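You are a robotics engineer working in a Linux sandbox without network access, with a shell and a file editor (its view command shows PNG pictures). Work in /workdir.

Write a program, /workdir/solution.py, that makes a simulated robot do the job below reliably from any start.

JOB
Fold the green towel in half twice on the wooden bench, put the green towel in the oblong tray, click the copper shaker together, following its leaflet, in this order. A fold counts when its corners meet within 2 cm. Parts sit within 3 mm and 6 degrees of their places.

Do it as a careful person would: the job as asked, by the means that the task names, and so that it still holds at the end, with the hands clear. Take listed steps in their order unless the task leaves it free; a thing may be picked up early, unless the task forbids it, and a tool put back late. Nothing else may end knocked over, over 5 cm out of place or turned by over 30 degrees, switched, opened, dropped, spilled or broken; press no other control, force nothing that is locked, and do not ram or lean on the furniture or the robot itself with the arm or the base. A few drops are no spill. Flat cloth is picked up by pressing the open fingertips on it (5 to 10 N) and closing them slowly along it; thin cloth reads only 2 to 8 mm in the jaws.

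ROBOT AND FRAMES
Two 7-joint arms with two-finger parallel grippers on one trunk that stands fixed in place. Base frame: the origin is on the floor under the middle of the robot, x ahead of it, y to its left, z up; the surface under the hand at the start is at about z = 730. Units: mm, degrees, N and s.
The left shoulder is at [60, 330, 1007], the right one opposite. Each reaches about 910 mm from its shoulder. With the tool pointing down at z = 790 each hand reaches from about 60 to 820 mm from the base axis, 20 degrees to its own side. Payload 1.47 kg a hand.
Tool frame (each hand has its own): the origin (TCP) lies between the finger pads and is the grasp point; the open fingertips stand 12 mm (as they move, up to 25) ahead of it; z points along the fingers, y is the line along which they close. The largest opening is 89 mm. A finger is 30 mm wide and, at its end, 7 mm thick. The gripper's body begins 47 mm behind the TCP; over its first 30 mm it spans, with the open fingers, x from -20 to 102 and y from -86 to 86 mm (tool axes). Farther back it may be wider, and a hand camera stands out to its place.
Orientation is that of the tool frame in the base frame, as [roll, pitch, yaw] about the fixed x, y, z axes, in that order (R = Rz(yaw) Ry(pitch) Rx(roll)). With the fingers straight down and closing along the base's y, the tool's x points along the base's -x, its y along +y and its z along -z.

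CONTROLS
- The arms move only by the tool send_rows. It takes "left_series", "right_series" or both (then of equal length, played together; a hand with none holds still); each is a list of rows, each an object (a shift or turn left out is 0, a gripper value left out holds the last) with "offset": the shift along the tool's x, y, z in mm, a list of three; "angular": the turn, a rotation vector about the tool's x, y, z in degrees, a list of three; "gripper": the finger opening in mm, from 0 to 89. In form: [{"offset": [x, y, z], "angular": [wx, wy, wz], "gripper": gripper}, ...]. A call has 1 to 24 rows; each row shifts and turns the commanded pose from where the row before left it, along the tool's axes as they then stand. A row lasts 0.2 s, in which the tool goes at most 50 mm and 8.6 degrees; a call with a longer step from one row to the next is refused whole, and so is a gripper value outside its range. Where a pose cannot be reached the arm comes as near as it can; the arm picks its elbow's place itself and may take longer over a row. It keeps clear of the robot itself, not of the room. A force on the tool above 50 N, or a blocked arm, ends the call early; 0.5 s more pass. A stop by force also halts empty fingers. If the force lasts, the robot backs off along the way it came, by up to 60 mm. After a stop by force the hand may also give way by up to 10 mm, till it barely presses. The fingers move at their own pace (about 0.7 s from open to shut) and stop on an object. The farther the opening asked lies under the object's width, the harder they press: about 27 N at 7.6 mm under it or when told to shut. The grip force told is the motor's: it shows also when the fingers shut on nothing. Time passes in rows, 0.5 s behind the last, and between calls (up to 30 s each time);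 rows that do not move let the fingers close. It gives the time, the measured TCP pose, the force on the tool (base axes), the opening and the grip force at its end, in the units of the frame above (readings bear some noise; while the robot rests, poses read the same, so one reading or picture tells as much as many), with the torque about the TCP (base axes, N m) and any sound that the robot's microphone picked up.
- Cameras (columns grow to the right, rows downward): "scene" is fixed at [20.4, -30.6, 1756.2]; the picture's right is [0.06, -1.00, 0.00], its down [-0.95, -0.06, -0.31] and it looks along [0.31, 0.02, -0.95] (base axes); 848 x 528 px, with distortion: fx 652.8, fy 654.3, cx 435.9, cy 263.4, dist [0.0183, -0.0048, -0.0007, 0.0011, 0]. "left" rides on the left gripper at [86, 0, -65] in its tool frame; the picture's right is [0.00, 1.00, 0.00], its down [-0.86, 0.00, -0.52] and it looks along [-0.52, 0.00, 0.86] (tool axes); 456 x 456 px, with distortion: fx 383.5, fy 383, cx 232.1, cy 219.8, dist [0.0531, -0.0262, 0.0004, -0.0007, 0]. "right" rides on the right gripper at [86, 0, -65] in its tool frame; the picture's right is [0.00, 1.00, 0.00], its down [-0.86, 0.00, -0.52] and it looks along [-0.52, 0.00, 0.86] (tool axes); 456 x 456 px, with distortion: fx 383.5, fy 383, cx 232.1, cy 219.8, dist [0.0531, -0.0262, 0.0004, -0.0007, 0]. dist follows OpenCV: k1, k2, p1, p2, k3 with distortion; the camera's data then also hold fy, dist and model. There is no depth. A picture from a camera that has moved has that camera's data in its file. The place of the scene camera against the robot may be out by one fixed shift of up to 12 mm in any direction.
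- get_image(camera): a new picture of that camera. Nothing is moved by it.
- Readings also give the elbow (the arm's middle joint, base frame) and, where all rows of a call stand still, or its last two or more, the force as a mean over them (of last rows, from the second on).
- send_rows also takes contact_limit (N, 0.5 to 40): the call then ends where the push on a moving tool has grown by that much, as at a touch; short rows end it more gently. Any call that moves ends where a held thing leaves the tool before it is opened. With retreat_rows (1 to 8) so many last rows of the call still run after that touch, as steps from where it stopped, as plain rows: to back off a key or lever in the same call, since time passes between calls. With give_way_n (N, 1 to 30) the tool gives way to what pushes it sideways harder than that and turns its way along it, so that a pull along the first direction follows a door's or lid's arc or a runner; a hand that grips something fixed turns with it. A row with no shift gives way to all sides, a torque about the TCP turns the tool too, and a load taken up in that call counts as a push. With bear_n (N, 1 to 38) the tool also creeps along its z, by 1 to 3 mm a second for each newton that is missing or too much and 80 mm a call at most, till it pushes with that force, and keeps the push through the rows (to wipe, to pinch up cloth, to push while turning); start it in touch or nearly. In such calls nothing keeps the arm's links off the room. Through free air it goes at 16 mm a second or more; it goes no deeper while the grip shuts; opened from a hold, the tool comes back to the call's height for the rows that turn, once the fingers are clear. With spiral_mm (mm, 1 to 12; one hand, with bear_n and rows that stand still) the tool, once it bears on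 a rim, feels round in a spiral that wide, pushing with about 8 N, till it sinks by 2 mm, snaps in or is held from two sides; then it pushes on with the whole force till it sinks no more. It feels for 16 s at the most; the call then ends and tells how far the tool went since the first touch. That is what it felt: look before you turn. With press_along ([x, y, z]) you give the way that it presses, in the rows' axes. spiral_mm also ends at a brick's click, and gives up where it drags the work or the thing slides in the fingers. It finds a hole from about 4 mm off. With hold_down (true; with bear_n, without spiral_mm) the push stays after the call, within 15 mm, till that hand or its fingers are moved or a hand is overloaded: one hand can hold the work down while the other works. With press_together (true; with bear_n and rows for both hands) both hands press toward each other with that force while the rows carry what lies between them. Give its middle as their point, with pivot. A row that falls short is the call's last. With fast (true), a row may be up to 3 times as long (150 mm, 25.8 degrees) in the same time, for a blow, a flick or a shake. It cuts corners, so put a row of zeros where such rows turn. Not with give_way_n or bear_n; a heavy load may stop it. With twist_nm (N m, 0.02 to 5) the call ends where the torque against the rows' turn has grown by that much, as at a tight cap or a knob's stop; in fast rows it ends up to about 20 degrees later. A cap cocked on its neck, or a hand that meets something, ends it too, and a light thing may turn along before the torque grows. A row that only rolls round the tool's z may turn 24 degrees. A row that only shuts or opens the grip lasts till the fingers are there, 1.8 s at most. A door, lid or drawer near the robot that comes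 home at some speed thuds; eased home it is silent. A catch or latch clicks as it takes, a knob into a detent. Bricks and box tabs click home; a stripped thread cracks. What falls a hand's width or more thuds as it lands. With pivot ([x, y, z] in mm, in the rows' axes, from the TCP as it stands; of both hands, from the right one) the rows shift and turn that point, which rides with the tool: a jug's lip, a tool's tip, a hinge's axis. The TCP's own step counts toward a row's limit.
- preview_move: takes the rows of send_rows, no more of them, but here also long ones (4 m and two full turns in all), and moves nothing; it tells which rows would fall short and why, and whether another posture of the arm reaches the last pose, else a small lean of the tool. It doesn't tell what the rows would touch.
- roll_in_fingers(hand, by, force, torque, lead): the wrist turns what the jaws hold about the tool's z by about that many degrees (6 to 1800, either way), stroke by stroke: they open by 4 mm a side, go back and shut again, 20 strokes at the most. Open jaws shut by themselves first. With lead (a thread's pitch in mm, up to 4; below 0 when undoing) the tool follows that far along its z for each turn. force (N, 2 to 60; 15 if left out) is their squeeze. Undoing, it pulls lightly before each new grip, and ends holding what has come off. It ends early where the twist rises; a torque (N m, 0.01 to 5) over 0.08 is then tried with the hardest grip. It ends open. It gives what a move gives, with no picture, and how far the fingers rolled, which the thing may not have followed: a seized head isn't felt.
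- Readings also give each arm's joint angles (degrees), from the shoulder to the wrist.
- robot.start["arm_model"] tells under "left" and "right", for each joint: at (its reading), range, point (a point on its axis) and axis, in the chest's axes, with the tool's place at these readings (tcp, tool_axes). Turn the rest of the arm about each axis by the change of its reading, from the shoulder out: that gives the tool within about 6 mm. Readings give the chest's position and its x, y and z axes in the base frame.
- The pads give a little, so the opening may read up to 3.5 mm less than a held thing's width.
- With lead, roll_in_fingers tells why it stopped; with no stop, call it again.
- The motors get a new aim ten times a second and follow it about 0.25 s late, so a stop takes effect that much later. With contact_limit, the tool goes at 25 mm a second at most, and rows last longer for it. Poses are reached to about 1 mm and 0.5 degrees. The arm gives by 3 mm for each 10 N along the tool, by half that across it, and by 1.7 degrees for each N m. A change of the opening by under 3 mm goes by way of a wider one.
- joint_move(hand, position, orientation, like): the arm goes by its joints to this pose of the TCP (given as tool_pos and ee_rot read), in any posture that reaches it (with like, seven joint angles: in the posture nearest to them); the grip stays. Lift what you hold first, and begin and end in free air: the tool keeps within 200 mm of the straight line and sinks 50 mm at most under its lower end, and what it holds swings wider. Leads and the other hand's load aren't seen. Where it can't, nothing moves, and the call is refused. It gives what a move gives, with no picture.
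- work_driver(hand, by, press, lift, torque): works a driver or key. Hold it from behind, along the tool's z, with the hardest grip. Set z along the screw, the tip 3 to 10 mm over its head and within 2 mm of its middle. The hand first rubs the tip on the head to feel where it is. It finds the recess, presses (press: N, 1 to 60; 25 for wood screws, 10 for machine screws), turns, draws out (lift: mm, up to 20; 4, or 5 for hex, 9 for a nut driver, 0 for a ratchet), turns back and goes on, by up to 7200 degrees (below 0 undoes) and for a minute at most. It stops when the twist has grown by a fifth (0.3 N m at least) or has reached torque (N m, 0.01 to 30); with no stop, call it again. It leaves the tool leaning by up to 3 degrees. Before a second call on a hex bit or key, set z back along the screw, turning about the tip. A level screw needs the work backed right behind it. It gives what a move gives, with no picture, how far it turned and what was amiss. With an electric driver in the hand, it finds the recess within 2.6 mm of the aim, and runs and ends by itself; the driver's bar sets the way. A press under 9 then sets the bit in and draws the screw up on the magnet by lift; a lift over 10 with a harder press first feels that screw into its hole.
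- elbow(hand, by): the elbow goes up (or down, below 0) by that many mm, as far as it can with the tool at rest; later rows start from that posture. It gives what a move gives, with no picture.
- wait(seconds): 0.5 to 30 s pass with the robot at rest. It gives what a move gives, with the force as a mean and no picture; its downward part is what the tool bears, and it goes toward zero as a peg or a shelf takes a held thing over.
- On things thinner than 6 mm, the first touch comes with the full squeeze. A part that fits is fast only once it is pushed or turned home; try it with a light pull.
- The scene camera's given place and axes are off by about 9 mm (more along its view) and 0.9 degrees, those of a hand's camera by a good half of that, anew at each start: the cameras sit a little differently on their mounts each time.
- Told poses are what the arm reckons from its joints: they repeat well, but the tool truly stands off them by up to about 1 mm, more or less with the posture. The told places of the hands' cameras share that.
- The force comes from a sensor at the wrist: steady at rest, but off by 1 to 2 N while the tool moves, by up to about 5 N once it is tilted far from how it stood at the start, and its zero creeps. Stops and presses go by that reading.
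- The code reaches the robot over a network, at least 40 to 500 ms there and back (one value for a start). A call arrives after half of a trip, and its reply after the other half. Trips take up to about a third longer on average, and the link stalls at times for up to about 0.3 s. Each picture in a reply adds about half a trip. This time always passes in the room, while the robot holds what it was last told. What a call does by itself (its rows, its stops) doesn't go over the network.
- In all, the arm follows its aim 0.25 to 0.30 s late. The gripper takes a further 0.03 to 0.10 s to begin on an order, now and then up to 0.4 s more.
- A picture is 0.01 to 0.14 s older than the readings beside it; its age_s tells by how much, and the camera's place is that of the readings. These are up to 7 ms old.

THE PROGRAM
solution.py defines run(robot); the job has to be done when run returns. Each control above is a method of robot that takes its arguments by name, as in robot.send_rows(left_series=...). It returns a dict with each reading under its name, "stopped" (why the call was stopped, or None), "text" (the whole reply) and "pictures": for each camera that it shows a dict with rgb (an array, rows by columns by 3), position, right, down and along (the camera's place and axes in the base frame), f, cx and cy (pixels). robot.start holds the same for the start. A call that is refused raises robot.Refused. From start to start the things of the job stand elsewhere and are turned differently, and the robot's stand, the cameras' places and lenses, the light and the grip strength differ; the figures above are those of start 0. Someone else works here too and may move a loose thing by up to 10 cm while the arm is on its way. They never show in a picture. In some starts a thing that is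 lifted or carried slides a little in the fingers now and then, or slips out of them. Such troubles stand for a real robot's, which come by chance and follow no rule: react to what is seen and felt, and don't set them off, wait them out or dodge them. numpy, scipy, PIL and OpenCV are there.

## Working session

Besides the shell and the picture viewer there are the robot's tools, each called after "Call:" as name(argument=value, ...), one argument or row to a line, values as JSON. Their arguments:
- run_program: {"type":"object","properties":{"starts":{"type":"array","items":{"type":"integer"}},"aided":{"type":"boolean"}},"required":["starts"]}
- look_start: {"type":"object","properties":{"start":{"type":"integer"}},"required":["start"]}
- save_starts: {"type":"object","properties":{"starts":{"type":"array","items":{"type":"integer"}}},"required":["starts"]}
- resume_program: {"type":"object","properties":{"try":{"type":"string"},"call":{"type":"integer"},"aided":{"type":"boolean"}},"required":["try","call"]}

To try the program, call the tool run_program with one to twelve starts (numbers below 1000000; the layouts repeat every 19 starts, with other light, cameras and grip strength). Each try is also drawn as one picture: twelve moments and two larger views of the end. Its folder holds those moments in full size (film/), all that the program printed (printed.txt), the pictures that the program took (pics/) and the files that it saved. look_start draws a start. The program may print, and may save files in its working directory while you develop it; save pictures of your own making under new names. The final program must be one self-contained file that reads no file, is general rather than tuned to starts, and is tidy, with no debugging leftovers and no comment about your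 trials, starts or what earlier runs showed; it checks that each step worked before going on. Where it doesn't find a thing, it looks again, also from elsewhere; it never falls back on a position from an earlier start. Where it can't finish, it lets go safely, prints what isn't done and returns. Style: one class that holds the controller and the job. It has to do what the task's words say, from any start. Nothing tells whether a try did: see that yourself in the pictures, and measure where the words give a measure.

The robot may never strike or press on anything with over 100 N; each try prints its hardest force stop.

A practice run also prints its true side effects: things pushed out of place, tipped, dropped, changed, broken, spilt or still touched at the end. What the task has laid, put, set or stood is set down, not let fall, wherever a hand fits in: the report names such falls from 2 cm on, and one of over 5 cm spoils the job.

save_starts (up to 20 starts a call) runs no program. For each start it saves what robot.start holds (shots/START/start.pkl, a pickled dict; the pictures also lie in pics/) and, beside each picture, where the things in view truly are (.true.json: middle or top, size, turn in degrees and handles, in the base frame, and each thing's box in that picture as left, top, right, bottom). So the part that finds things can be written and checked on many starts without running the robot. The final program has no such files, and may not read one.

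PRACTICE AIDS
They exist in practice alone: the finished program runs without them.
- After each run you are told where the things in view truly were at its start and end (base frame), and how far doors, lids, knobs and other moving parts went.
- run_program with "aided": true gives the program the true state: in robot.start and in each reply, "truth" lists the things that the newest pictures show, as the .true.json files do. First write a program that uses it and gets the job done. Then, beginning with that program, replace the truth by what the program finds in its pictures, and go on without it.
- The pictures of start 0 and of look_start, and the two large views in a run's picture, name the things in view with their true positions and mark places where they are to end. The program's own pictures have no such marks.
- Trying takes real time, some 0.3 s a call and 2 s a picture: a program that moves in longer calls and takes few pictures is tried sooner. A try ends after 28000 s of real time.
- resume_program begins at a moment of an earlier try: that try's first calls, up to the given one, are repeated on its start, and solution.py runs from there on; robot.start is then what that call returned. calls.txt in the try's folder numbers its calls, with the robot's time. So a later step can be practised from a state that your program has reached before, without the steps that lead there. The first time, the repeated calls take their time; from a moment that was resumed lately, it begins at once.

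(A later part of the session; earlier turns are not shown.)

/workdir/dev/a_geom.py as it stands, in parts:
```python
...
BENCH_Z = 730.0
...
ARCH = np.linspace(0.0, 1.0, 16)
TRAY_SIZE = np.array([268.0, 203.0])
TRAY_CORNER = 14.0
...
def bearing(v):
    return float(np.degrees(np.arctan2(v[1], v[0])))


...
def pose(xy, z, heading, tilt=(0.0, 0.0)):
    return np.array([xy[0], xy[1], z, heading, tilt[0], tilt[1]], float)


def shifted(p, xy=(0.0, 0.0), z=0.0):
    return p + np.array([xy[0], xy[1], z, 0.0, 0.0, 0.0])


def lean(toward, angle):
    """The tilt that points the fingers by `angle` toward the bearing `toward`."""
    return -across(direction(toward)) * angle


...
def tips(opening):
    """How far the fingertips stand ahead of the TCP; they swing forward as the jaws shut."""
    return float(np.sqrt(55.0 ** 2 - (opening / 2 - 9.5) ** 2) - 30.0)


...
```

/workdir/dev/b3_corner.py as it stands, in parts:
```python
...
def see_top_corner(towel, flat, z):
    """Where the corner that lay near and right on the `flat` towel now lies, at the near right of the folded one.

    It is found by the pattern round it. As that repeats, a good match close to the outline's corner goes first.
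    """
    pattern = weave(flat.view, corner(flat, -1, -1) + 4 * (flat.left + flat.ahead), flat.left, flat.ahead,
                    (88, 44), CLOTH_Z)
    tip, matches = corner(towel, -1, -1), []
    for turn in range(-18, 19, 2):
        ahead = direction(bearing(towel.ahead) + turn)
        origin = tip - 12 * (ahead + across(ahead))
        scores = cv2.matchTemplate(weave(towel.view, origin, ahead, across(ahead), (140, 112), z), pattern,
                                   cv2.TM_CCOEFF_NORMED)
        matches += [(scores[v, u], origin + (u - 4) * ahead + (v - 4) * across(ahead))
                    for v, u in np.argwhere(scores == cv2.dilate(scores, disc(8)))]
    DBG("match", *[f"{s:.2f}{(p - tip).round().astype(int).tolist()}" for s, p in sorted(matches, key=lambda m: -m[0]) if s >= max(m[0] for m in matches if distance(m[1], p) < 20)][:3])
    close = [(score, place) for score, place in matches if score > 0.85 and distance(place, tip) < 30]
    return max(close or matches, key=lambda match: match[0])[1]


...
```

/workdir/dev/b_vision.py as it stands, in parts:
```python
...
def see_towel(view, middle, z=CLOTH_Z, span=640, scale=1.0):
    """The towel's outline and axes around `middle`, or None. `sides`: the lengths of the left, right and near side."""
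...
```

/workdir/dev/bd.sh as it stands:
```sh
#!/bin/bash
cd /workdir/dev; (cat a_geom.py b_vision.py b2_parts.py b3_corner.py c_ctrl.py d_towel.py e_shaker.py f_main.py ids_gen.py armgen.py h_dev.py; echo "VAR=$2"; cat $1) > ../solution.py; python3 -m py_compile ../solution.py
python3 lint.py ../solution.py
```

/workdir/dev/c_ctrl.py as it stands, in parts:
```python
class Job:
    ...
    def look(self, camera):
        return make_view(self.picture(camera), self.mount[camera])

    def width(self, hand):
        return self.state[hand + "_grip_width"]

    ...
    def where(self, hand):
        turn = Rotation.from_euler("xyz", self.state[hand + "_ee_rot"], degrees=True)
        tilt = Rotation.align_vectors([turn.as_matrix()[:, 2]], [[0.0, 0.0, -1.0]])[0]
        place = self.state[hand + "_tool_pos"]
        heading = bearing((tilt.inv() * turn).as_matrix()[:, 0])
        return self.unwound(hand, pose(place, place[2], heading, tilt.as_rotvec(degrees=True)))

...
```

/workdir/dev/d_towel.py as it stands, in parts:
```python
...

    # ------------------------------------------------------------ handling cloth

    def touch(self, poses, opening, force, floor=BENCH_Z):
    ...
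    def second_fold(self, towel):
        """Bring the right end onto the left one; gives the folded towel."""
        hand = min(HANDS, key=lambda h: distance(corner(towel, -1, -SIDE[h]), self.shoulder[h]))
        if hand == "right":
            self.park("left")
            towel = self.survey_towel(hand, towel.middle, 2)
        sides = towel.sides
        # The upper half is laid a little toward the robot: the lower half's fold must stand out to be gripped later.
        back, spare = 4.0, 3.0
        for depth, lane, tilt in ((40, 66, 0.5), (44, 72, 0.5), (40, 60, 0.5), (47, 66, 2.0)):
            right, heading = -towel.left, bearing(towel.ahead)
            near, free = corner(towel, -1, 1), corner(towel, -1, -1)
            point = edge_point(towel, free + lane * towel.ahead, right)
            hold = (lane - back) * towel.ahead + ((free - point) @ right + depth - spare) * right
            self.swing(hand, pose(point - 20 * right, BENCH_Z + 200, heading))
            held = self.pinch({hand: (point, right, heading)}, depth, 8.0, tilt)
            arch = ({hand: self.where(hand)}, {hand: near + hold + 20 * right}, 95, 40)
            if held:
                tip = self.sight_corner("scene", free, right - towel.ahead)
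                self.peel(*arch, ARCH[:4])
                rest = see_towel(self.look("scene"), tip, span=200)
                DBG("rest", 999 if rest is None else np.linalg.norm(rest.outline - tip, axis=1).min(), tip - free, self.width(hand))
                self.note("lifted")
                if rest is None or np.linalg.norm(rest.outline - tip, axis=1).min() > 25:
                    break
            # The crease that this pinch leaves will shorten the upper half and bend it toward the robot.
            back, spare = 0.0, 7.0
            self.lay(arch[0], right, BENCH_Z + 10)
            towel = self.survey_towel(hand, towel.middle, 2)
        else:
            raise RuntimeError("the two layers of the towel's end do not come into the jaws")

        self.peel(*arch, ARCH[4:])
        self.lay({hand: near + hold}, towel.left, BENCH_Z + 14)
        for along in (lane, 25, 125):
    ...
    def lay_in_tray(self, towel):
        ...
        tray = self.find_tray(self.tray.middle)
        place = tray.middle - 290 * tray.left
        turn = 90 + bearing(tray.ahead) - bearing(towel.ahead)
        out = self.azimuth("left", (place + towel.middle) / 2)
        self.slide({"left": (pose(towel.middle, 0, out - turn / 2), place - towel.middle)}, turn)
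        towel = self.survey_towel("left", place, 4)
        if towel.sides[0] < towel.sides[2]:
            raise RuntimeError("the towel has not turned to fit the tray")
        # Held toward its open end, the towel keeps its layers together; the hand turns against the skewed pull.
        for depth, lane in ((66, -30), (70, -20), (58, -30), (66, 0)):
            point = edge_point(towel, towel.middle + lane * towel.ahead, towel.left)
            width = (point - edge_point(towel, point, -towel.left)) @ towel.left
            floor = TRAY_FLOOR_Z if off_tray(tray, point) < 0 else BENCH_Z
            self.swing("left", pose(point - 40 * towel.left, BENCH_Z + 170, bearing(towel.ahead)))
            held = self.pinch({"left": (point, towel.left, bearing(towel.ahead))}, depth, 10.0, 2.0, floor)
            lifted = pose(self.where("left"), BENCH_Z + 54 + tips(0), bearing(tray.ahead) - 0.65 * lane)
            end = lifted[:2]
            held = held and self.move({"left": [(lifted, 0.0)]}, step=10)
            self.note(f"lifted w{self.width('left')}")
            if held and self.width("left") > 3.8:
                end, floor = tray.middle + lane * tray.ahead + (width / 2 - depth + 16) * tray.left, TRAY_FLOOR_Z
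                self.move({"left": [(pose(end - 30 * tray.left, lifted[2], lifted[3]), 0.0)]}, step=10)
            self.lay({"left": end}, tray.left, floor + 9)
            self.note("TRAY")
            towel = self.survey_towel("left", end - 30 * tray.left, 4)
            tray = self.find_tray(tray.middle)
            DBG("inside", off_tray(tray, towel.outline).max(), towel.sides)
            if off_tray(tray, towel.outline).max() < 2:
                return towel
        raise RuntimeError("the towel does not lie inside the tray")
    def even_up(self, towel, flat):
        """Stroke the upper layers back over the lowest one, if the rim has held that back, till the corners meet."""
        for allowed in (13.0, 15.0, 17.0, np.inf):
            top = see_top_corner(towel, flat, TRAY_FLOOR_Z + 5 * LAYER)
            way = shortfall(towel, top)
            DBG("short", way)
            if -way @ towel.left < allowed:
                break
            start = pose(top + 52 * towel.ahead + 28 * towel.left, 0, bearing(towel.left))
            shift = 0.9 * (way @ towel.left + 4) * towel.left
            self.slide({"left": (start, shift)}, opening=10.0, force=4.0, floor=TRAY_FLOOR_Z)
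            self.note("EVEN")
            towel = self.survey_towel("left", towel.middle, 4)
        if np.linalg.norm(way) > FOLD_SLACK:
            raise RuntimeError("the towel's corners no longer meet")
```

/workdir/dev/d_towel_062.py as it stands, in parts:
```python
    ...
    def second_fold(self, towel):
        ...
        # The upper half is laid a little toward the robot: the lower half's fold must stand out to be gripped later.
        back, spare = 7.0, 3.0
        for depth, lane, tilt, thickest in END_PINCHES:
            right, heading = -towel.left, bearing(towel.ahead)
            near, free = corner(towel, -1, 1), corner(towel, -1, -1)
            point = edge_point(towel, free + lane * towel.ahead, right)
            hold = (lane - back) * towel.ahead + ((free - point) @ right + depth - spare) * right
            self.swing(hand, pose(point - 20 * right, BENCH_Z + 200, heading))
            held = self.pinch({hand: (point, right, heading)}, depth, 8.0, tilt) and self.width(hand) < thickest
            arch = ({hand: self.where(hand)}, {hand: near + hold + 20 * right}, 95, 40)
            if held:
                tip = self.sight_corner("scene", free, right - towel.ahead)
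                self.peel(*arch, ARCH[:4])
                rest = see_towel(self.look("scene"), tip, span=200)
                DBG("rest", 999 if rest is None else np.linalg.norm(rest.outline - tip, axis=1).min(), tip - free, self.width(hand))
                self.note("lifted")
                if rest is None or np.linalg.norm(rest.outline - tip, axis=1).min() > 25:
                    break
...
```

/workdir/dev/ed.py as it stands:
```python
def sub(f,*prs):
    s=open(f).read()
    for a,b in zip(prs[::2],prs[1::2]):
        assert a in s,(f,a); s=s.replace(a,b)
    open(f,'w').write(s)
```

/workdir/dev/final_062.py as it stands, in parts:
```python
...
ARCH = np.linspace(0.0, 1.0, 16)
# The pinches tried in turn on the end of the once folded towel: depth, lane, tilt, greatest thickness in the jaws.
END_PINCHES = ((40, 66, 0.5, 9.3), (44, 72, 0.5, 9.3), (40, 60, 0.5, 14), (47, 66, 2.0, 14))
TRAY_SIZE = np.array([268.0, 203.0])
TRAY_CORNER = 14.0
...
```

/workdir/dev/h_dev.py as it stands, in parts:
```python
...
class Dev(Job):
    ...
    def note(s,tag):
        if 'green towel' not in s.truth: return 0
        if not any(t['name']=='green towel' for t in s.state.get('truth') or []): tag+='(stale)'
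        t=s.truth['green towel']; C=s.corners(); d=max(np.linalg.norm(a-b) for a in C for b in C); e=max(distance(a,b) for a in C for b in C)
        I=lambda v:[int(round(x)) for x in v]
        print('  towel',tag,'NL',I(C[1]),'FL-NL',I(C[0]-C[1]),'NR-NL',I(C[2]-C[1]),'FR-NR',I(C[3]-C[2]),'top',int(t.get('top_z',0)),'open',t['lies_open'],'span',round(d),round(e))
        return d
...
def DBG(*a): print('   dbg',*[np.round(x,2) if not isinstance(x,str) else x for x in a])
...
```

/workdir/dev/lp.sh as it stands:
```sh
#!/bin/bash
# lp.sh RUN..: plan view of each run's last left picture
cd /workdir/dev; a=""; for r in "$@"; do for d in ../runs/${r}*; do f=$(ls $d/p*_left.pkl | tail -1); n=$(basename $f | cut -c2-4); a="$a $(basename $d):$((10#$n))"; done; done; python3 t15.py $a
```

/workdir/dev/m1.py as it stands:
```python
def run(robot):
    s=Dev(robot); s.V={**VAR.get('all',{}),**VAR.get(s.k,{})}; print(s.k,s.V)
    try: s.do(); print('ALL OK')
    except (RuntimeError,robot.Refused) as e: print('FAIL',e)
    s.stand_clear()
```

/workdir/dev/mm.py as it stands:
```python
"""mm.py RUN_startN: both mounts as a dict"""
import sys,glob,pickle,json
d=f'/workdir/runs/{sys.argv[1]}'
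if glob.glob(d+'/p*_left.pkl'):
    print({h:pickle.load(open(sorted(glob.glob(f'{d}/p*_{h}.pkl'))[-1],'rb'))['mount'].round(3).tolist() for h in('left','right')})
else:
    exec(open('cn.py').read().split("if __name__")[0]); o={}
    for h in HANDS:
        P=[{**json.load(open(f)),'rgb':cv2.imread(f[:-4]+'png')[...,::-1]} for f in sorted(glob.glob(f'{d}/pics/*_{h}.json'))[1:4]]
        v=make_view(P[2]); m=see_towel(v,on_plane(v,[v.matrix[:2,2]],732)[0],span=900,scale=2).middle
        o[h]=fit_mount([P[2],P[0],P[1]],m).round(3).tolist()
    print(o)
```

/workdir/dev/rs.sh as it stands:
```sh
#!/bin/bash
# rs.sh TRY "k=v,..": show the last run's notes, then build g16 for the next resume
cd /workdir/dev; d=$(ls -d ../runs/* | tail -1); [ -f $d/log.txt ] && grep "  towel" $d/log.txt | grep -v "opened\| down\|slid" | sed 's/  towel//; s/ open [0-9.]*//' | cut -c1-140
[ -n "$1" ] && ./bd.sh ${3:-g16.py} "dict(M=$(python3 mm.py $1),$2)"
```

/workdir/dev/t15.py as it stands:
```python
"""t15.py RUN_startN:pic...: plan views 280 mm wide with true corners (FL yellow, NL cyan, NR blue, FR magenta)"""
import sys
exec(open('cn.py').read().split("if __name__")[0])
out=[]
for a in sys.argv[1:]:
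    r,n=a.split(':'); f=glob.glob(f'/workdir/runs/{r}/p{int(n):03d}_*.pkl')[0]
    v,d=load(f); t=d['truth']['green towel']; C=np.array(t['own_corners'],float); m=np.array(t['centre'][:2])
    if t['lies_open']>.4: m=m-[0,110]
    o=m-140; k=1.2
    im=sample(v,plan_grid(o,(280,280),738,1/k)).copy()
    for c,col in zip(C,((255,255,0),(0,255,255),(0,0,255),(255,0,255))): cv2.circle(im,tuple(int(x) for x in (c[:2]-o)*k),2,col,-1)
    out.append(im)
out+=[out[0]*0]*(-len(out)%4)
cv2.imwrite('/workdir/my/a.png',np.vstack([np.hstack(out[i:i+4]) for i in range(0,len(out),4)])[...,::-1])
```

Call:
resume_program(
  try="062_start116",
  call=94,
  aided=true,
)

```text
start 116: the program ran to its end; ended at 221 s after 25 calls; force stops 0; side effects: none; picture: runs/081_start116/film.png
truly, at the start (base frame, mm): green towel middle [505.0, 29.0, 731.0], its own corners [[663.0, 244.0, 731.0], [362.0, 247.0, 731.0], [354.0, -176.0, 731.0], [654.0, -179.0, 732.0]], 100% lying open; wooden bench top [599.0, -251.0, 730.0], turned 90.0 degrees; tray top [499.0, 364.0, 734.0], turned -93.0 degrees; shaker boot middle [463.0, -249.0, 739.0], turned -140.0 degrees; shaker tin middle [456.0, -364.0, 774.0], turned 99.0 degrees; strainer middle [349.0, -268.0, 737.0], turned 23.0 degrees; shaker dome middle [591.0, -318.0, 751.0], turned -44.0 degrees; shaker cap middle [616.0, -224.0, 739.0], turned 118.0 degrees; blue box inner wall middle [478.0, -451.0, 731.0], turned to 0.0 degrees (shut 90.0, open 0.0); blue box wall top middle [478.0, -478.0, 731.0], turned to -0.0 degrees (shut 90.0, open 0.0); blue box right front ear middle [363.0, -504.0, 731.0], turned to -0.0 degrees (shut 90.0, open 0.0); blue box front wall middle [478.0, -505.0, 731.0],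 turned to -0.0 degrees (shut 90.0, open 0.0); shaker leaflet middle [781.0, -152.0, 863.0], turned -90.0 degrees; oblong tray middle [499.0, 364.0, 740.0], turned -93.0 degrees; brandy middle [662.0, -429.0, 739.0], turned -90.0 degrees; blue box left front ear middle [594.0, -504.0, 731.0], turned to -0.0 degrees (shut 90.0, open 0.0)
truly, at the end (base frame, mm): green towel middle [500.0, 363.0, 743.0], its own corners [[392.0, 312.0, 737.0], [398.0, 309.0, 735.0], [408.0, 297.0, 741.0], [402.0, 296.0, 735.0]], 24% lying open; wooden bench top [599.0, -251.0, 730.0], turned 90.0 degrees; tray top [499.0, 364.0, 734.0], turned -93.0 degrees; shaker boot middle [463.0, -249.0, 739.0], turned -140.0 degrees; shaker tin middle [456.0, -364.0, 774.0], turned 99.0 degrees; strainer middle [349.0, -268.0, 737.0], turned 23.0 degrees; shaker dome middle [591.0, -318.0, 751.0], turned -44.0 degrees; shaker cap middle [616.0, -224.0, 739.0], turned 118.0 degrees; oblong tray middle [499.0, 364.0, 740.0], turned -93.0 degrees; green shot cup middle [540.0, 580.0, 758.0], turned 90.0 degrees; blue box right front ear middle [363.0, -504.0, 731.0], turned to -0.0 degrees (shut 90.0, open 0.0); yellow shot cup middle [620.0, 580.0, 758.0], turned 90.0 degrees; blue box right side middle [363.0, -616.0, 731.0], turned to 0.0 degrees (shut 90.0, open 0.0); blue box wall top middle [478.0, -478.0, 731.0], turned to -0.0 degrees (shut 90.0, open 0.0); blue box inner wall middle [478.0, -451.0, 731.0], turned to 0.0 degrees (shut 90.0, open 0.0); blue box front wall middle [478.0, -505.0, 731.0], turned to -0.0 degrees (shut 90.0, open 0.0)
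truly, parts that move: blue box inner wall turns from 90 (shut) to 0 (open) degrees: 0 at the start, 0 to 0 on the way, 0 at the end; blue box wall top turns from 90 (shut) to 0 (open) degrees: -0 at the start, -0 to -0 on the way, -0 at the end; blue box right front ear turns from 90 (shut) to 0 (open) degrees: -0 at the start, -0 to -0 on the way, -0 at the end; blue box front wall turns from 90 (shut) to 0 (open) degrees: -0 at the start, -0 to -0 on the way, -0 at the end; blue box left front ear turns from 90 (shut) to 0 (open) degrees: -0 at the start, -0 to -0 on the way, -0 at the end; blue box right side turns from 90 (shut) to 0 (open) degrees: 0 at the start, 0 to 0 on the way, 0 at the end
```

```bash
cd /workdir/dev && ./rs.sh 069_start38 "D=80,lane=-24,yaws=[16]*5,h=46,pitch=25" g17.py | sed -n '1p;3p;$p'
```

```text
 before NL [388, 16, 731] FL-NL [-4, -2, 2] NR-NL [5, -15, 7] FR-NR [-4, -2, -7] top 751 span 17 17
 lifted w4.8 NL [386, 38, 731] FL-NL [-3, -2, 2] NR-NL [6, -21, 4] FR-NR [-5, -1, -4] top 816 span 22 22
 TRAY NL [398, 309, 735] FL-NL [-6, 3, 2] NR-NL [10, -12, 6] FR-NR [-6, -1, -6] top 770 span 22 22
```

Call:
resume_program(
  try="069_start38",
  call=83,
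  aided=true,
)

```text
start 38: the program ran to its end; ended at 198 s after 26 calls; force stops 0; side effects: none; picture: runs/082_start38/film.png
truly, at the start (base frame, mm): green towel middle [405.0, 29.0, 731.0], its own corners [[563.0, 244.0, 731.0], [262.0, 247.0, 731.0], [254.0, -176.0, 731.0], [554.0, -179.0, 732.0]], 100% lying open; wooden bench top [499.0, -251.0, 730.0], turned 90.0 degrees; shaker boot middle [414.0, -257.0, 739.0], turned 8.0 degrees; shaker tin middle [443.0, -345.0, 774.0], turned -84.0 degrees; strainer middle [294.0, -267.0, 737.0], turned 77.0 degrees; shaker dome middle [514.0, -225.0, 751.0], turned 74.0 degrees; shaker cap middle [264.0, -369.0, 739.0], turned -141.0 degrees; blue box inner wall middle [378.0, -451.0, 731.0], turned to 0.0 degrees (shut 90.0, open 0.0); blue box wall top middle [378.0, -478.0, 731.0], turned to -0.0 degrees (shut 90.0, open 0.0); blue box right front ear middle [262.0, -504.0, 731.0], turned to -0.0 degrees (shut 90.0, open 0.0); blue box front wall middle [378.0, -506.0, 731.0], turned to -0.0 degrees (shut 90.0, open 0.0); brandy middle [562.0, -430.0, 739.0], turned -90.0 degrees; blue box left front ear middle [494.0, -504.0, 731.0], turned to -0.0 degrees (shut 90.0, open 0.0); shaker leaflet middle [702.0, -170.0, 863.0], turned -90.0 degrees; blue box right side middle [262.0, -616.0, 731.0], turned to 0.0 degrees (shut 90.0, open 0.0); blue box middle [378.0, -616.0, 731.0], turned 180.0 degrees
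truly, at the end (base frame, mm): green towel middle [372.0, 369.0, 745.0], its own corners [[277.0, 306.0, 737.0], [281.0, 308.0, 735.0], [284.0, 307.0, 743.0], [276.0, 305.0, 738.0]], 22% lying open; wooden bench top [499.0, -251.0, 730.0], turned 90.0 degrees; tray top [375.0, 375.0, 734.0], turned -90.0 degrees; shaker boot middle [414.0, -257.0, 739.0], turned 8.0 degrees; shaker tin middle [443.0, -345.0, 774.0], turned -84.0 degrees; strainer middle [294.0, -267.0, 737.0], turned 77.0 degrees; shaker dome middle [514.0, -225.0, 751.0], turned 74.0 degrees; shaker cap middle [264.0, -369.0, 739.0], turned -141.0 degrees; oblong tray middle [375.0, 375.0, 740.0], turned -90.0 degrees; ring handle middle [355.0, 580.0, 760.0], turned 90.0 degrees; green shot cup middle [440.0, 580.0, 758.0], turned 90.0 degrees; blue box right front ear middle [262.0, -504.0, 731.0], turned to -0.0 degrees (shut 90.0, open 0.0); blue box wall top middle [378.0, -478.0, 731.0], turned to -0.0 degrees (shut 90.0, open 0.0); blue box inner wall middle [378.0, -451.0, 731.0], turned to 0.0 degrees (shut 90.0, open 0.0); blue box front wall middle [378.0, -506.0, 731.0], turned to -0.0 degrees (shut 90.0, open 0.0); blue box right side middle [262.0, -616.0, 731.0], turned to 0.0 degrees (shut 90.0, open 0.0)
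truly, parts that move: blue box inner wall turns from 90 (shut) to 0 (open) degrees: 0 at the start, 0 to 0 on the way, 0 at the end; blue box wall top turns from 90 (shut) to 0 (open) degrees: -0 at the start, -0 to -0 on the way, -0 at the end; blue box right front ear turns from 90 (shut) to 0 (open) degrees: -0 at the start, -0 to -0 on the way, -0 at the end; blue box front wall turns from 90 (shut) to 0 (open) degrees: -0 at the start, -0 to -0 on the way, -0 at the end; blue box left front ear turns from 90 (shut) to 0 (open) degrees: -0 at the start, -0 to -0 on the way, -0 at the end; blue box right side turns from 90 (shut) to 0 (open) degrees: 0 at the start, 0 to 0 on the way, 0 at the end
```

```bash
cd /workdir/dev && ./rs.sh 057_start30 "D=80,lane=-24,yaws=[16]*5,h=46,pitch=25" g17.py | sed -n '1p;3p;$p'
```

```text
 before NL [273, 22, 731] FL-NL [0, -7, 1] NR-NL [3, -1, 11] FR-NR [-5, -6, -8] top 753 span 12 8
 lifted w7.1 NL [273, 47, 731] FL-NL [-3, -8, 2] NR-NL [2, -10, 5] FR-NR [-6, 0, -2] top 815 span 11 11
 TRAY NL [281, 308, 735] FL-NL [-4, -2, 2] NR-NL [3, -1, 8] FR-NR [-8, -2, -5] top 774 span 10 8
```

Call:
resume_program(
  try="057_start30",
  call=96,
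  aided=true,
)

```text
start 30: the program ran to its end; ended at 247 s after 25 calls; force stops 0; side effects: none; picture: runs/083_start30/film.png
truly, at the start (base frame, mm): green towel middle [455.0, 79.0, 731.0], its own corners [[613.0, 294.0, 731.0], [312.0, 297.0, 731.0], [304.0, -126.0, 731.0], [604.0, -129.0, 732.0]], 100% lying open; wooden bench top [549.0, -201.0, 730.0], turned 90.0 degrees; tray top [468.0, 415.0, 734.0], turned -89.0 degrees; shaker boot middle [399.0, -235.0, 739.0], turned 20.0 degrees; shaker tin middle [576.0, -190.0, 774.0], turned -179.0 degrees; strainer middle [301.0, -185.0, 737.0], turned -153.0 degrees; shaker dome middle [519.0, -306.0, 751.0], turned 52.0 degrees; shaker cap middle [339.0, -308.0, 739.0], turned 168.0 degrees; blue box inner wall middle [428.0, -401.0, 731.0], turned to 0.0 degrees (shut 90.0, open 0.0); blue box wall top middle [428.0, -428.0, 731.0], turned to -0.0 degrees (shut 90.0, open 0.0); blue box front wall middle [428.0, -455.0, 731.0], turned to -0.0 degrees (shut 90.0, open 0.0); brandy middle [612.0, -380.0, 739.0], turned -90.0 degrees; blue box left front ear middle [544.0, -454.0, 731.0], turned to -0.0 degrees (shut 90.0, open 0.0); curacao middle [612.0, -485.0, 739.0], turned -90.0 degrees; oblong tray middle [468.0, 415.0, 740.0], turned -89.0 degrees; blue box middle [428.0, -566.0, 731.0], turned -180.0 degrees
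truly, at the end (base frame, mm): green towel middle [466.0, 413.0, 745.0], its own corners [[379.0, 344.0, 737.0], [386.0, 331.0, 735.0], [384.0, 344.0, 741.0], [372.0, 342.0, 738.0]], 24% lying open; wooden bench top [549.0, -201.0, 730.0], turned 90.0 degrees; tray top [468.0, 417.0, 734.0], turned -89.0 degrees; shaker boot middle [399.0, -235.0, 739.0], turned 20.0 degrees; shaker tin middle [576.0, -190.0, 774.0], turned -179.0 degrees; strainer middle [301.0, -185.0, 737.0], turned -153.0 degrees; shaker dome middle [519.0, -306.0, 751.0], turned 52.0 degrees; shaker cap middle [339.0, -308.0, 739.0], turned 168.0 degrees; oblong tray middle [468.0, 417.0, 740.0], turned -89.0 degrees; green shot cup middle [490.0, 630.0, 758.0], turned 90.0 degrees; blue box right front ear middle [313.0, -454.0, 731.0], turned to -0.0 degrees (shut 90.0, open 0.0); blue box right side middle [313.0, -566.0, 731.0], turned to 0.0 degrees (shut 90.0, open 0.0); yellow shot cup middle [570.0, 630.0, 758.0], turned 90.0 degrees; blue box front wall middle [428.0, -455.0, 731.0], turned to -0.0 degrees (shut 90.0, open 0.0); blue box wall top middle [428.0, -428.0, 731.0], turned to -0.0 degrees (shut 90.0, open 0.0); blue box inner wall middle [428.0, -401.0, 731.0], turned to 0.0 degrees (shut 90.0, open 0.0)
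truly, parts that move: blue box inner wall turns from 90 (shut) to 0 (open) degrees: 0 at the start, 0 to 0 on the way, 0 at the end; blue box wall top turns from 90 (shut) to 0 (open) degrees: -0 at the start, -0 to -0 on the way, -0 at the end; blue box front wall turns from 90 (shut) to 0 (open) degrees: -0 at the start, -0 to -0 on the way, -0 at the end; blue box left front ear turns from 90 (shut) to 0 (open) degrees: -0 at the start, -0 to -0 on the way, -0 at the end; blue box left side turns from 90 (shut) to 0 (open) degrees: 0 at the start, 0 to 0 on the way, 0 at the end; blue box right side turns from 90 (shut) to 0 (open) degrees: 0 at the start, 0 to 0 on the way, 0 at the end; blue box right back ear turns from 90 (shut) to 0 (open) degrees: 0 at the start, 0 to 0 on the way, 0 at the end; blue box back wall turns from 90 (shut) to 0 (open) degrees: -0 at the start, -0 to -0 on the way, -0 at the end
```

```bash
cd /workdir/dev && ./rs.sh | sed -n '1p;3p;$p'; ./lp.sh 078 081 082 083
```

```text
 before NL [381, 53, 731] FL-NL [-3, 1, 2] NR-NL [-1, 0, 7] FR-NR [-9, 0, -3] top 764 span 11 10
 lifted w14.1 NL [382, 64, 731] FL-NL [-3, 3, 1] NR-NL [0, -1, 6] FR-NR [-10, 1, -3] top 812 span 10 10
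 TRAY NL [386, 331, 735] FL-NL [-7, 13, 2] NR-NL [-2, 13, 6] FR-NR [-12, -2, -3] top 780 span 18 18
```

View /workdir/my/a.png

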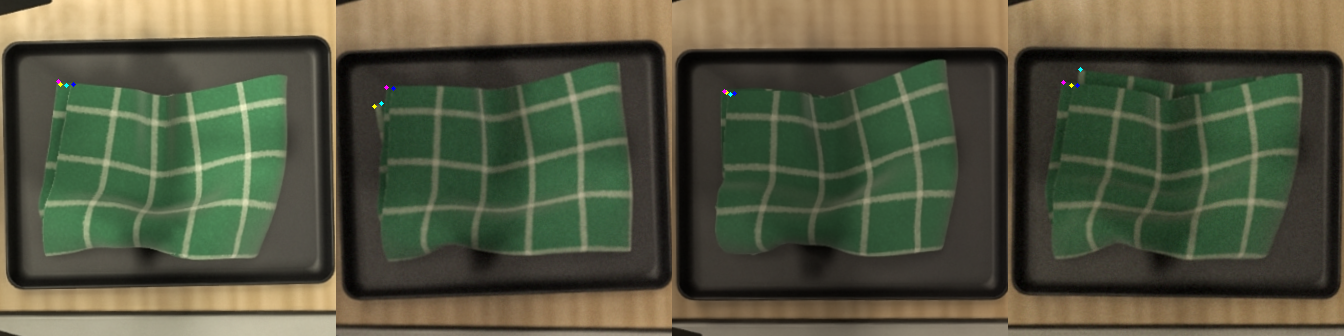

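```bash
cd /workdir/dev && python3 - <<'E'
from ed import sub
sub('d_towel.py',
'back, spare = 4.0, 3.0\n        for depth, lane, tilt in ((40, 66, 0.5), (44, 72, 0.5), (40, 60, 0.5), (47, 66, 2.0)):','back, spare = 3.0, 4.5\n        for depth, lane, tilt, thickest in END_PINCHES:',
'# The upper half is laid a little toward the robot: the lower half\'s fold must stand out to be gripped later.','# The upper half is laid a little long and toward the robot, against what the drag into the tray will shift.',
'depth, 8.0, tilt)\n            arch','depth, 8.0, tilt) and self.width(hand) < thickest\n            arch',
'back, spare = 0.0, 7.0','back, spare = 1.0, 8.0',
'''                rest = see_towel(self.look("scene"), tip, span=200)
                DBG("rest", 999 if rest is None else np.linalg.norm(rest.outline - tip, axis=1).min(), tip - free, self.width(hand))
                self.note("lifted")
                if rest is None or np.linalg.norm(rest.outline - tip, axis=1).min() > 25:
                    break
''','''                self.note("lifted")
                lower_layer_stayed = self.sees_cloth("scene", tip) and self.sees_cloth(hand, free)
                if not lower_layer_stayed:
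                    break
''',
'''    # ------------------------------------------------------------ handling cloth
''','''    def sees_cloth(self, camera, spot):
        """Whether that camera sees an edge of the towel at this spot of the bench."""
        towel = see_towel(self.look(camera), spot, span=200)
        DBG("rest", 999 if towel is None else np.linalg.norm(towel.outline - spot, axis=1).min())
        return towel is not None and np.linalg.norm(towel.outline - spot, axis=1).min() < 25

    # ------------------------------------------------------------ handling cloth
''',
'''        # Held toward its open end, the towel keeps its layers together; the hand turns against the skewed pull.
        for depth, lane in ((66, -30), (70, -20), (58, -30), (66, 0)):''','''        # A deep pinch toward the open end keeps the layers together.
        for depth, lane in ((80, -27), (74, -35), (80, -15), (66, -27)):''',
'''            lifted = pose(self.where("left"), BENCH_Z + 54 + tips(0), bearing(tray.ahead) - 0.65 * lane)
''','''            # The hand turns against the skewed pull and leans back, so that the leading corners clear the rim.
            heading = bearing(tray.ahead) - 0.67 * lane
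            lifted = pose(self.where("left"), BENCH_Z + 46 + tips(0), heading, lean(heading + 90, 25.0))
''',
'(width / 2 - depth + 16)','(width / 2 - depth + 21)',
'(pose(end - 30 * tray.left, lifted[2], lifted[3]), 0.0)','(shifted(lifted, end - 30 * tray.left - lifted[:2]), 0.0)',
'(13.0, 15.0, 17.0, np.inf)','(15.0, 16.0, 17.0, np.inf)')
sub('a_geom.py','TRAY_SIZE =','''# The pinches tried in turn on the end of the once folded towel: depth, lane, tilt, greatest thickness in the jaws.
END_PINCHES = ((40, 66, 0.5, 9.3), (44, 72, 0.5, 9.3), (40, 60, 0.5, 14), (47, 66, 2.0, 14))
TRAY_SIZE =''')
sub('b3_corner.py','score > 0.85','score > 0.6')
E
./bd.sh m1.py "{'all':dict(shaker=0)}"; python3 mock.py 13 035 | tail -3
```

```text
mock calls 137
```

Call:
run_program(
  starts=[40,42,50,51,52,53,54,55,56,57,58,66],
  aided=true,
)

```text
start 40: the program ran to its end; ended at 290 s after 145 calls; force stops 0; side effects: none; picture: runs/084_start40/film.png
truly, at the start (base frame, mm): green towel middle [505.0, 29.0, 731.0], its own corners [[663.0, 244.0, 731.0], [362.0, 247.0, 731.0], [354.0, -176.0, 731.0], [654.0, -179.0, 732.0]], 100% lying open; wooden bench top [599.0, -251.0, 730.0], turned 90.0 degrees; tray top [499.0, 364.0, 734.0], turned -93.0 degrees; shaker boot middle [463.0, -249.0, 739.0], turned -140.0 degrees; shaker tin middle [456.0, -364.0, 774.0], turned 99.0 degrees; strainer middle [349.0, -268.0, 737.0], turned 23.0 degrees; shaker dome middle [591.0, -318.0, 751.0], turned -44.0 degrees; shaker cap middle [616.0, -224.0, 739.0], turned 118.0 degrees; blue box inner wall middle [478.0, -451.0, 731.0], turned to 0.0 degrees (shut 90.0, open 0.0); blue box wall top middle [478.0, -478.0, 731.0], turned to -0.0 degrees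 (shut 90.0, open 0.0); blue box front wall middle [478.0, -505.0, 731.0], turned to -0.0 degrees (shut 90.0, open 0.0); brandy middle [662.0, -429.0, 739.0], turned -90.0 degrees; blue box left front ear middle [594.0, -504.0, 731.0], turned to -0.0 degrees (shut 90.0, open 0.0); blue box right front ear middle [363.0, -504.0, 731.0], turned to -0.0 degrees (shut 90.0, open 0.0); curacao middle [662.0, -534.0, 739.0], turned -90.0 degrees; blue box middle [478.0, -616.0, 731.0], turned -180.0 degrees
truly, at the end (base frame, mm): green towel middle [504.0, 357.0, 742.0], its own corners [[384.0, 301.0, 739.0], [391.0, 323.0, 735.0], [430.0, 271.0, 735.0], [482.0, 333.0, 737.0]], 25% lying open; wooden bench top [599.0, -251.0, 730.0], turned 90.0 degrees; tray top [499.0, 364.0, 734.0], turned -93.0 degrees; shaker boot middle [470.0, -257.0, 739.0], turned -140.0 degrees; shaker tin middle [456.0, -364.0, 774.0], turned 99.0 degrees; strainer middle [349.0, -268.0, 737.0], turned 23.0 degrees; shaker dome middle [591.0, -318.0, 751.0], turned -44.0 degrees; shaker cap middle [616.0, -224.0, 739.0], turned 118.0 degrees; blue box right front ear middle [363.0, -504.0, 731.0], turned to -0.0 degrees (shut 90.0, open 0.0); ring handle middle [455.0, 580.0, 760.0], turned 90.0 degrees; blue box right side middle [363.0, -616.0, 731.0], turned to 0.0 degrees (shut 90.0, open 0.0); blue box wall top middle [478.0, -478.0, 731.0], turned to -0.0 degrees (shut 90.0, open 0.0); blue box inner wall middle [478.0, -451.0, 731.0], turned to 0.0 degrees (shut 90.0, open 0.0); blue box front wall middle [478.0, -505.0, 731.0], turned to -0.0 degrees (shut 90.0, open 0.0); oblong tray middle [499.0, 364.0, 740.0], turned -93.0 degrees; blue box middle [478.0, -616.0, 731.0], turned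 -180.0 degrees
truly, parts that move: blue box inner wall turns from 90 (shut) to 0 (open) degrees: 0 at the start, 0 to 0 on the way, 0 at the end; blue box wall top turns from 90 (shut) to 0 (open) degrees: -0 at the start, -0 to -0 on the way, -0 at the end; blue box front wall turns from 90 (shut) to 0 (open) degrees: -0 at the start, -0 to -0 on the way, -0 at the end; blue box left front ear turns from 90 (shut) to 0 (open) degrees: -0 at the start, -0 to -0 on the way, -0 at the end; blue box right front ear turns from 90 (shut) to 0 (open) degrees: -0 at the start, -0 to -0 on the way, -0 at the end; blue box right side turns from 90 (shut) to 0 (open) degrees: 0 at the start, 0 to 0 on the way, 0 at the end; blue box right back ear turns from 90 (shut) to 0 (open) degrees: 0 at the start, 0 to 0 on the way, 0 at the end

start 42: the program ran to its end; ended at 255 s after 120 calls; force stops 0; side effects: none; picture: runs/084_start42/film.png
truly, at the start (base frame, mm): green towel middle [455.0, 29.0, 731.0], its own corners [[613.0, 244.0, 731.0], [312.0, 247.0, 731.0], [304.0, -176.0, 731.0], [604.0, -179.0, 732.0]], 100% lying open; wooden bench top [549.0, -251.0, 730.0], turned 90.0 degrees; tray top [427.0, 360.0, 734.0], turned -93.0 degrees; shaker boot middle [462.0, -243.0, 739.0], turned 174.0 degrees; shaker tin middle [525.0, -385.0, 774.0], turned 73.0 degrees; strainer middle [342.0, -294.0, 737.0], turned 156.0 degrees; shaker dome middle [570.0, -266.0, 751.0], turned 119.0 degrees; shaker cap middle [361.0, -215.0, 739.0], turned -96.0 degrees; brandy middle [612.0, -430.0, 739.0], turned -90.0 degrees; blue box inner wall middle [428.0, -451.0, 731.0], turned to 0.0 degrees (shut 90.0, open 0.0); blue box wall top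 middle [428.0, -478.0, 731.0], turned to -0.0 degrees (shut 90.0, open 0.0); blue box left front ear middle [544.0, -504.0, 731.0], turned to -0.0 degrees (shut 90.0, open 0.0); blue box front wall middle [428.0, -505.0, 731.0], turned to -0.0 degrees (shut 90.0, open 0.0); curacao middle [612.0, -535.0, 739.0], turned -90.0 degrees; shaker leaflet middle [737.0, -161.0, 863.0], turned -89.0 degrees; blue box right front ear middle [313.0, -504.0, 731.0], turned to -0.0 degrees (shut 90.0, open 0.0)
truly, at the end (base frame, mm): green towel middle [418.0, 358.0, 745.0], its own corners [[320.0, 302.0, 737.0], [323.0, 302.0, 735.0], [327.0, 302.0, 742.0], [321.0, 301.0, 738.0]], 22% lying open; wooden bench top [549.0, -251.0, 730.0], turned 90.0 degrees; tray top [427.0, 360.0, 734.0], turned -93.0 degrees; shaker boot middle [462.0, -243.0, 739.0], turned 174.0 degrees; shaker tin middle [525.0, -385.0, 774.0], turned 73.0 degrees; strainer middle [342.0, -294.0, 737.0], turned 156.0 degrees; shaker dome middle [570.0, -266.0, 751.0], turned 119.0 degrees; shaker cap middle [361.0, -215.0, 739.0], turned -96.0 degrees; blue box right front ear middle [313.0, -504.0, 731.0], turned to -0.0 degrees (shut 90.0, open 0.0); ring handle middle [405.0, 580.0, 760.0], turned 90.0 degrees; blue box wall top middle [428.0, -478.0, 731.0], turned to -0.0 degrees (shut 90.0, open 0.0); blue box inner wall middle [428.0, -451.0, 731.0], turned to 0.0 degrees (shut 90.0, open 0.0); blue box front wall middle [428.0, -505.0, 731.0], turned to -0.0 degrees (shut 90.0, open 0.0); blue box right side middle [313.0, -616.0, 731.0], turned to 0.0 degrees (shut 90.0, open 0.0); oblong tray middle [427.0, 360.0, 740.0], turned -93.0 degrees; green shot cup middle [490.0, 580.0, 758.0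], turned 90.0 degrees
truly, parts that move: blue box inner wall turns from 90 (shut) to 0 (open) degrees: 0 at the start, 0 to 0 on the way, 0 at the end; blue box wall top turns from 90 (shut) to 0 (open) degrees: -0 at the start, -0 to -0 on the way, -0 at the end; blue box left front ear turns from 90 (shut) to 0 (open) degrees: -0 at the start, -0 to -0 on the way, -0 at the end; blue box front wall turns from 90 (shut) to 0 (open) degrees: -0 at the start, -0 to -0 on the way, -0 at the end; blue box right front ear turns from 90 (shut) to 0 (open) degrees: -0 at the start, -0 to -0 on the way, -0 at the end; blue box right side turns from 90 (shut) to 0 (open) degrees: 0 at the start, 0 to 0 on the way, 0 at the end; blue box left side turns from 90 (shut) to 0 (open) degrees: 0 at the start, 0 to 0 on the way, 0 at the end

start 50: the program ran to its end; ended at 346 s after 167 calls; force stops 0; side effects: none; picture: runs/084_start50/film.png
truly, at the start (base frame, mm): green towel middle [628.0, -33.0, 731.0], its own corners [[782.0, 183.0, 731.0], [483.0, 182.0, 731.0], [481.0, -240.0, 731.0], [780.0, -237.0, 737.0]], 100% lying open; wooden bench top [699.0, -301.0, 730.0], turned 90.0 degrees; tray top [627.0, 312.0, 734.0], turned -92.0 degrees; shaker boot middle [593.0, -331.0, 739.0], turned -48.0 degrees; shaker tin middle [471.0, -272.0, 774.0], turned -22.0 degrees; strainer middle [492.0, -374.0, 737.0], turned 16.0 degrees; shaker dome middle [708.0, -354.0, 751.0], turned 151.0 degrees; shaker cap middle [629.0, -422.0, 739.0], turned -102.0 degrees; blue box right front ear middle [462.0, -554.0, 731.0], turned to -0.0 degrees (shut 90.0, open 0.0); blue box inner wall middle [578.0, -501.0, 731.0], turned to 0.0 degrees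 (shut 90.0, open 0.0); blue box wall top middle [578.0, -528.0, 731.0], turned to -0.0 degrees (shut 90.0, open 0.0); blue box front wall middle [578.0, -556.0, 731.0], turned to -0.0 degrees (shut 90.0, open 0.0); blue box right side middle [462.0, -666.0, 731.0], turned to 0.0 degrees (shut 90.0, open 0.0)
truly, at the end (base frame, mm): green towel middle [629.0, 288.0, 746.0], its own corners [[546.0, 229.0, 735.0], [549.0, 255.0, 735.0], [563.0, 211.0, 765.0], [534.0, 219.0, 735.0]], 20% lying open; wooden bench top [699.0, -301.0, 730.0], turned 90.0 degrees; tray top [627.0, 311.0, 734.0], turned -92.0 degrees; shaker boot middle [593.0, -331.0, 739.0], turned -48.0 degrees; shaker tin middle [471.0, -272.0, 774.0], turned -22.0 degrees; strainer middle [492.0, -374.0, 737.0], turned 16.0 degrees; shaker dome middle [708.0, -354.0, 751.0], turned 151.0 degrees; shaker cap middle [629.0, -422.0, 739.0], turned -102.0 degrees; blue box right front ear middle [462.0, -554.0, 731.0], turned to -0.0 degrees (shut 90.0, open 0.0); ring handle middle [555.0, 530.0, 760.0], turned 90.0 degrees; blue box right side middle [462.0, -666.0, 731.0], turned to 0.0 degrees (shut 90.0, open 0.0); blue box inner wall middle [578.0, -501.0, 731.0], turned to 0.0 degrees (shut 90.0, open 0.0); blue box wall top middle [578.0, -528.0, 731.0], turned to -0.0 degrees (shut 90.0, open 0.0); cover ring middle [555.0, 605.0, 736.0], turned 90.0 degrees; blue box front wall middle [578.0, -556.0, 731.0], turned to -0.0 degrees (shut 90.0, open 0.0)
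truly, parts that move: blue box right front ear turns from 90 (shut) to 0 (open) degrees: -0 at the start, -0 to -0 on the way, -0 at the end; blue box inner wall turns from 90 (shut) to 0 (open) degrees: 0 at the start, 0 to 0 on the way, 0 at the end; blue box wall top turns from 90 (shut) to 0 (open) degrees: -0 at the start, -0 to -0 on the way, -0 at the end; blue box front wall turns from 90 (shut) to 0 (open) degrees: -0 at the start, -0 to -0 on the way, -0 at the end; blue box right side turns from 90 (shut) to 0 (open) degrees: 0 at the start, 0 to 0 on the way, 0 at the end; blue box left front ear turns from 90 (shut) to 0 (open) degrees: -0 at the start, -0 to -0 on the way, -0 at the end

start 51: the program ran to its end; ended at 225 s after 114 calls; force stops 0; side effects: none; picture: runs/084_start51/film.png
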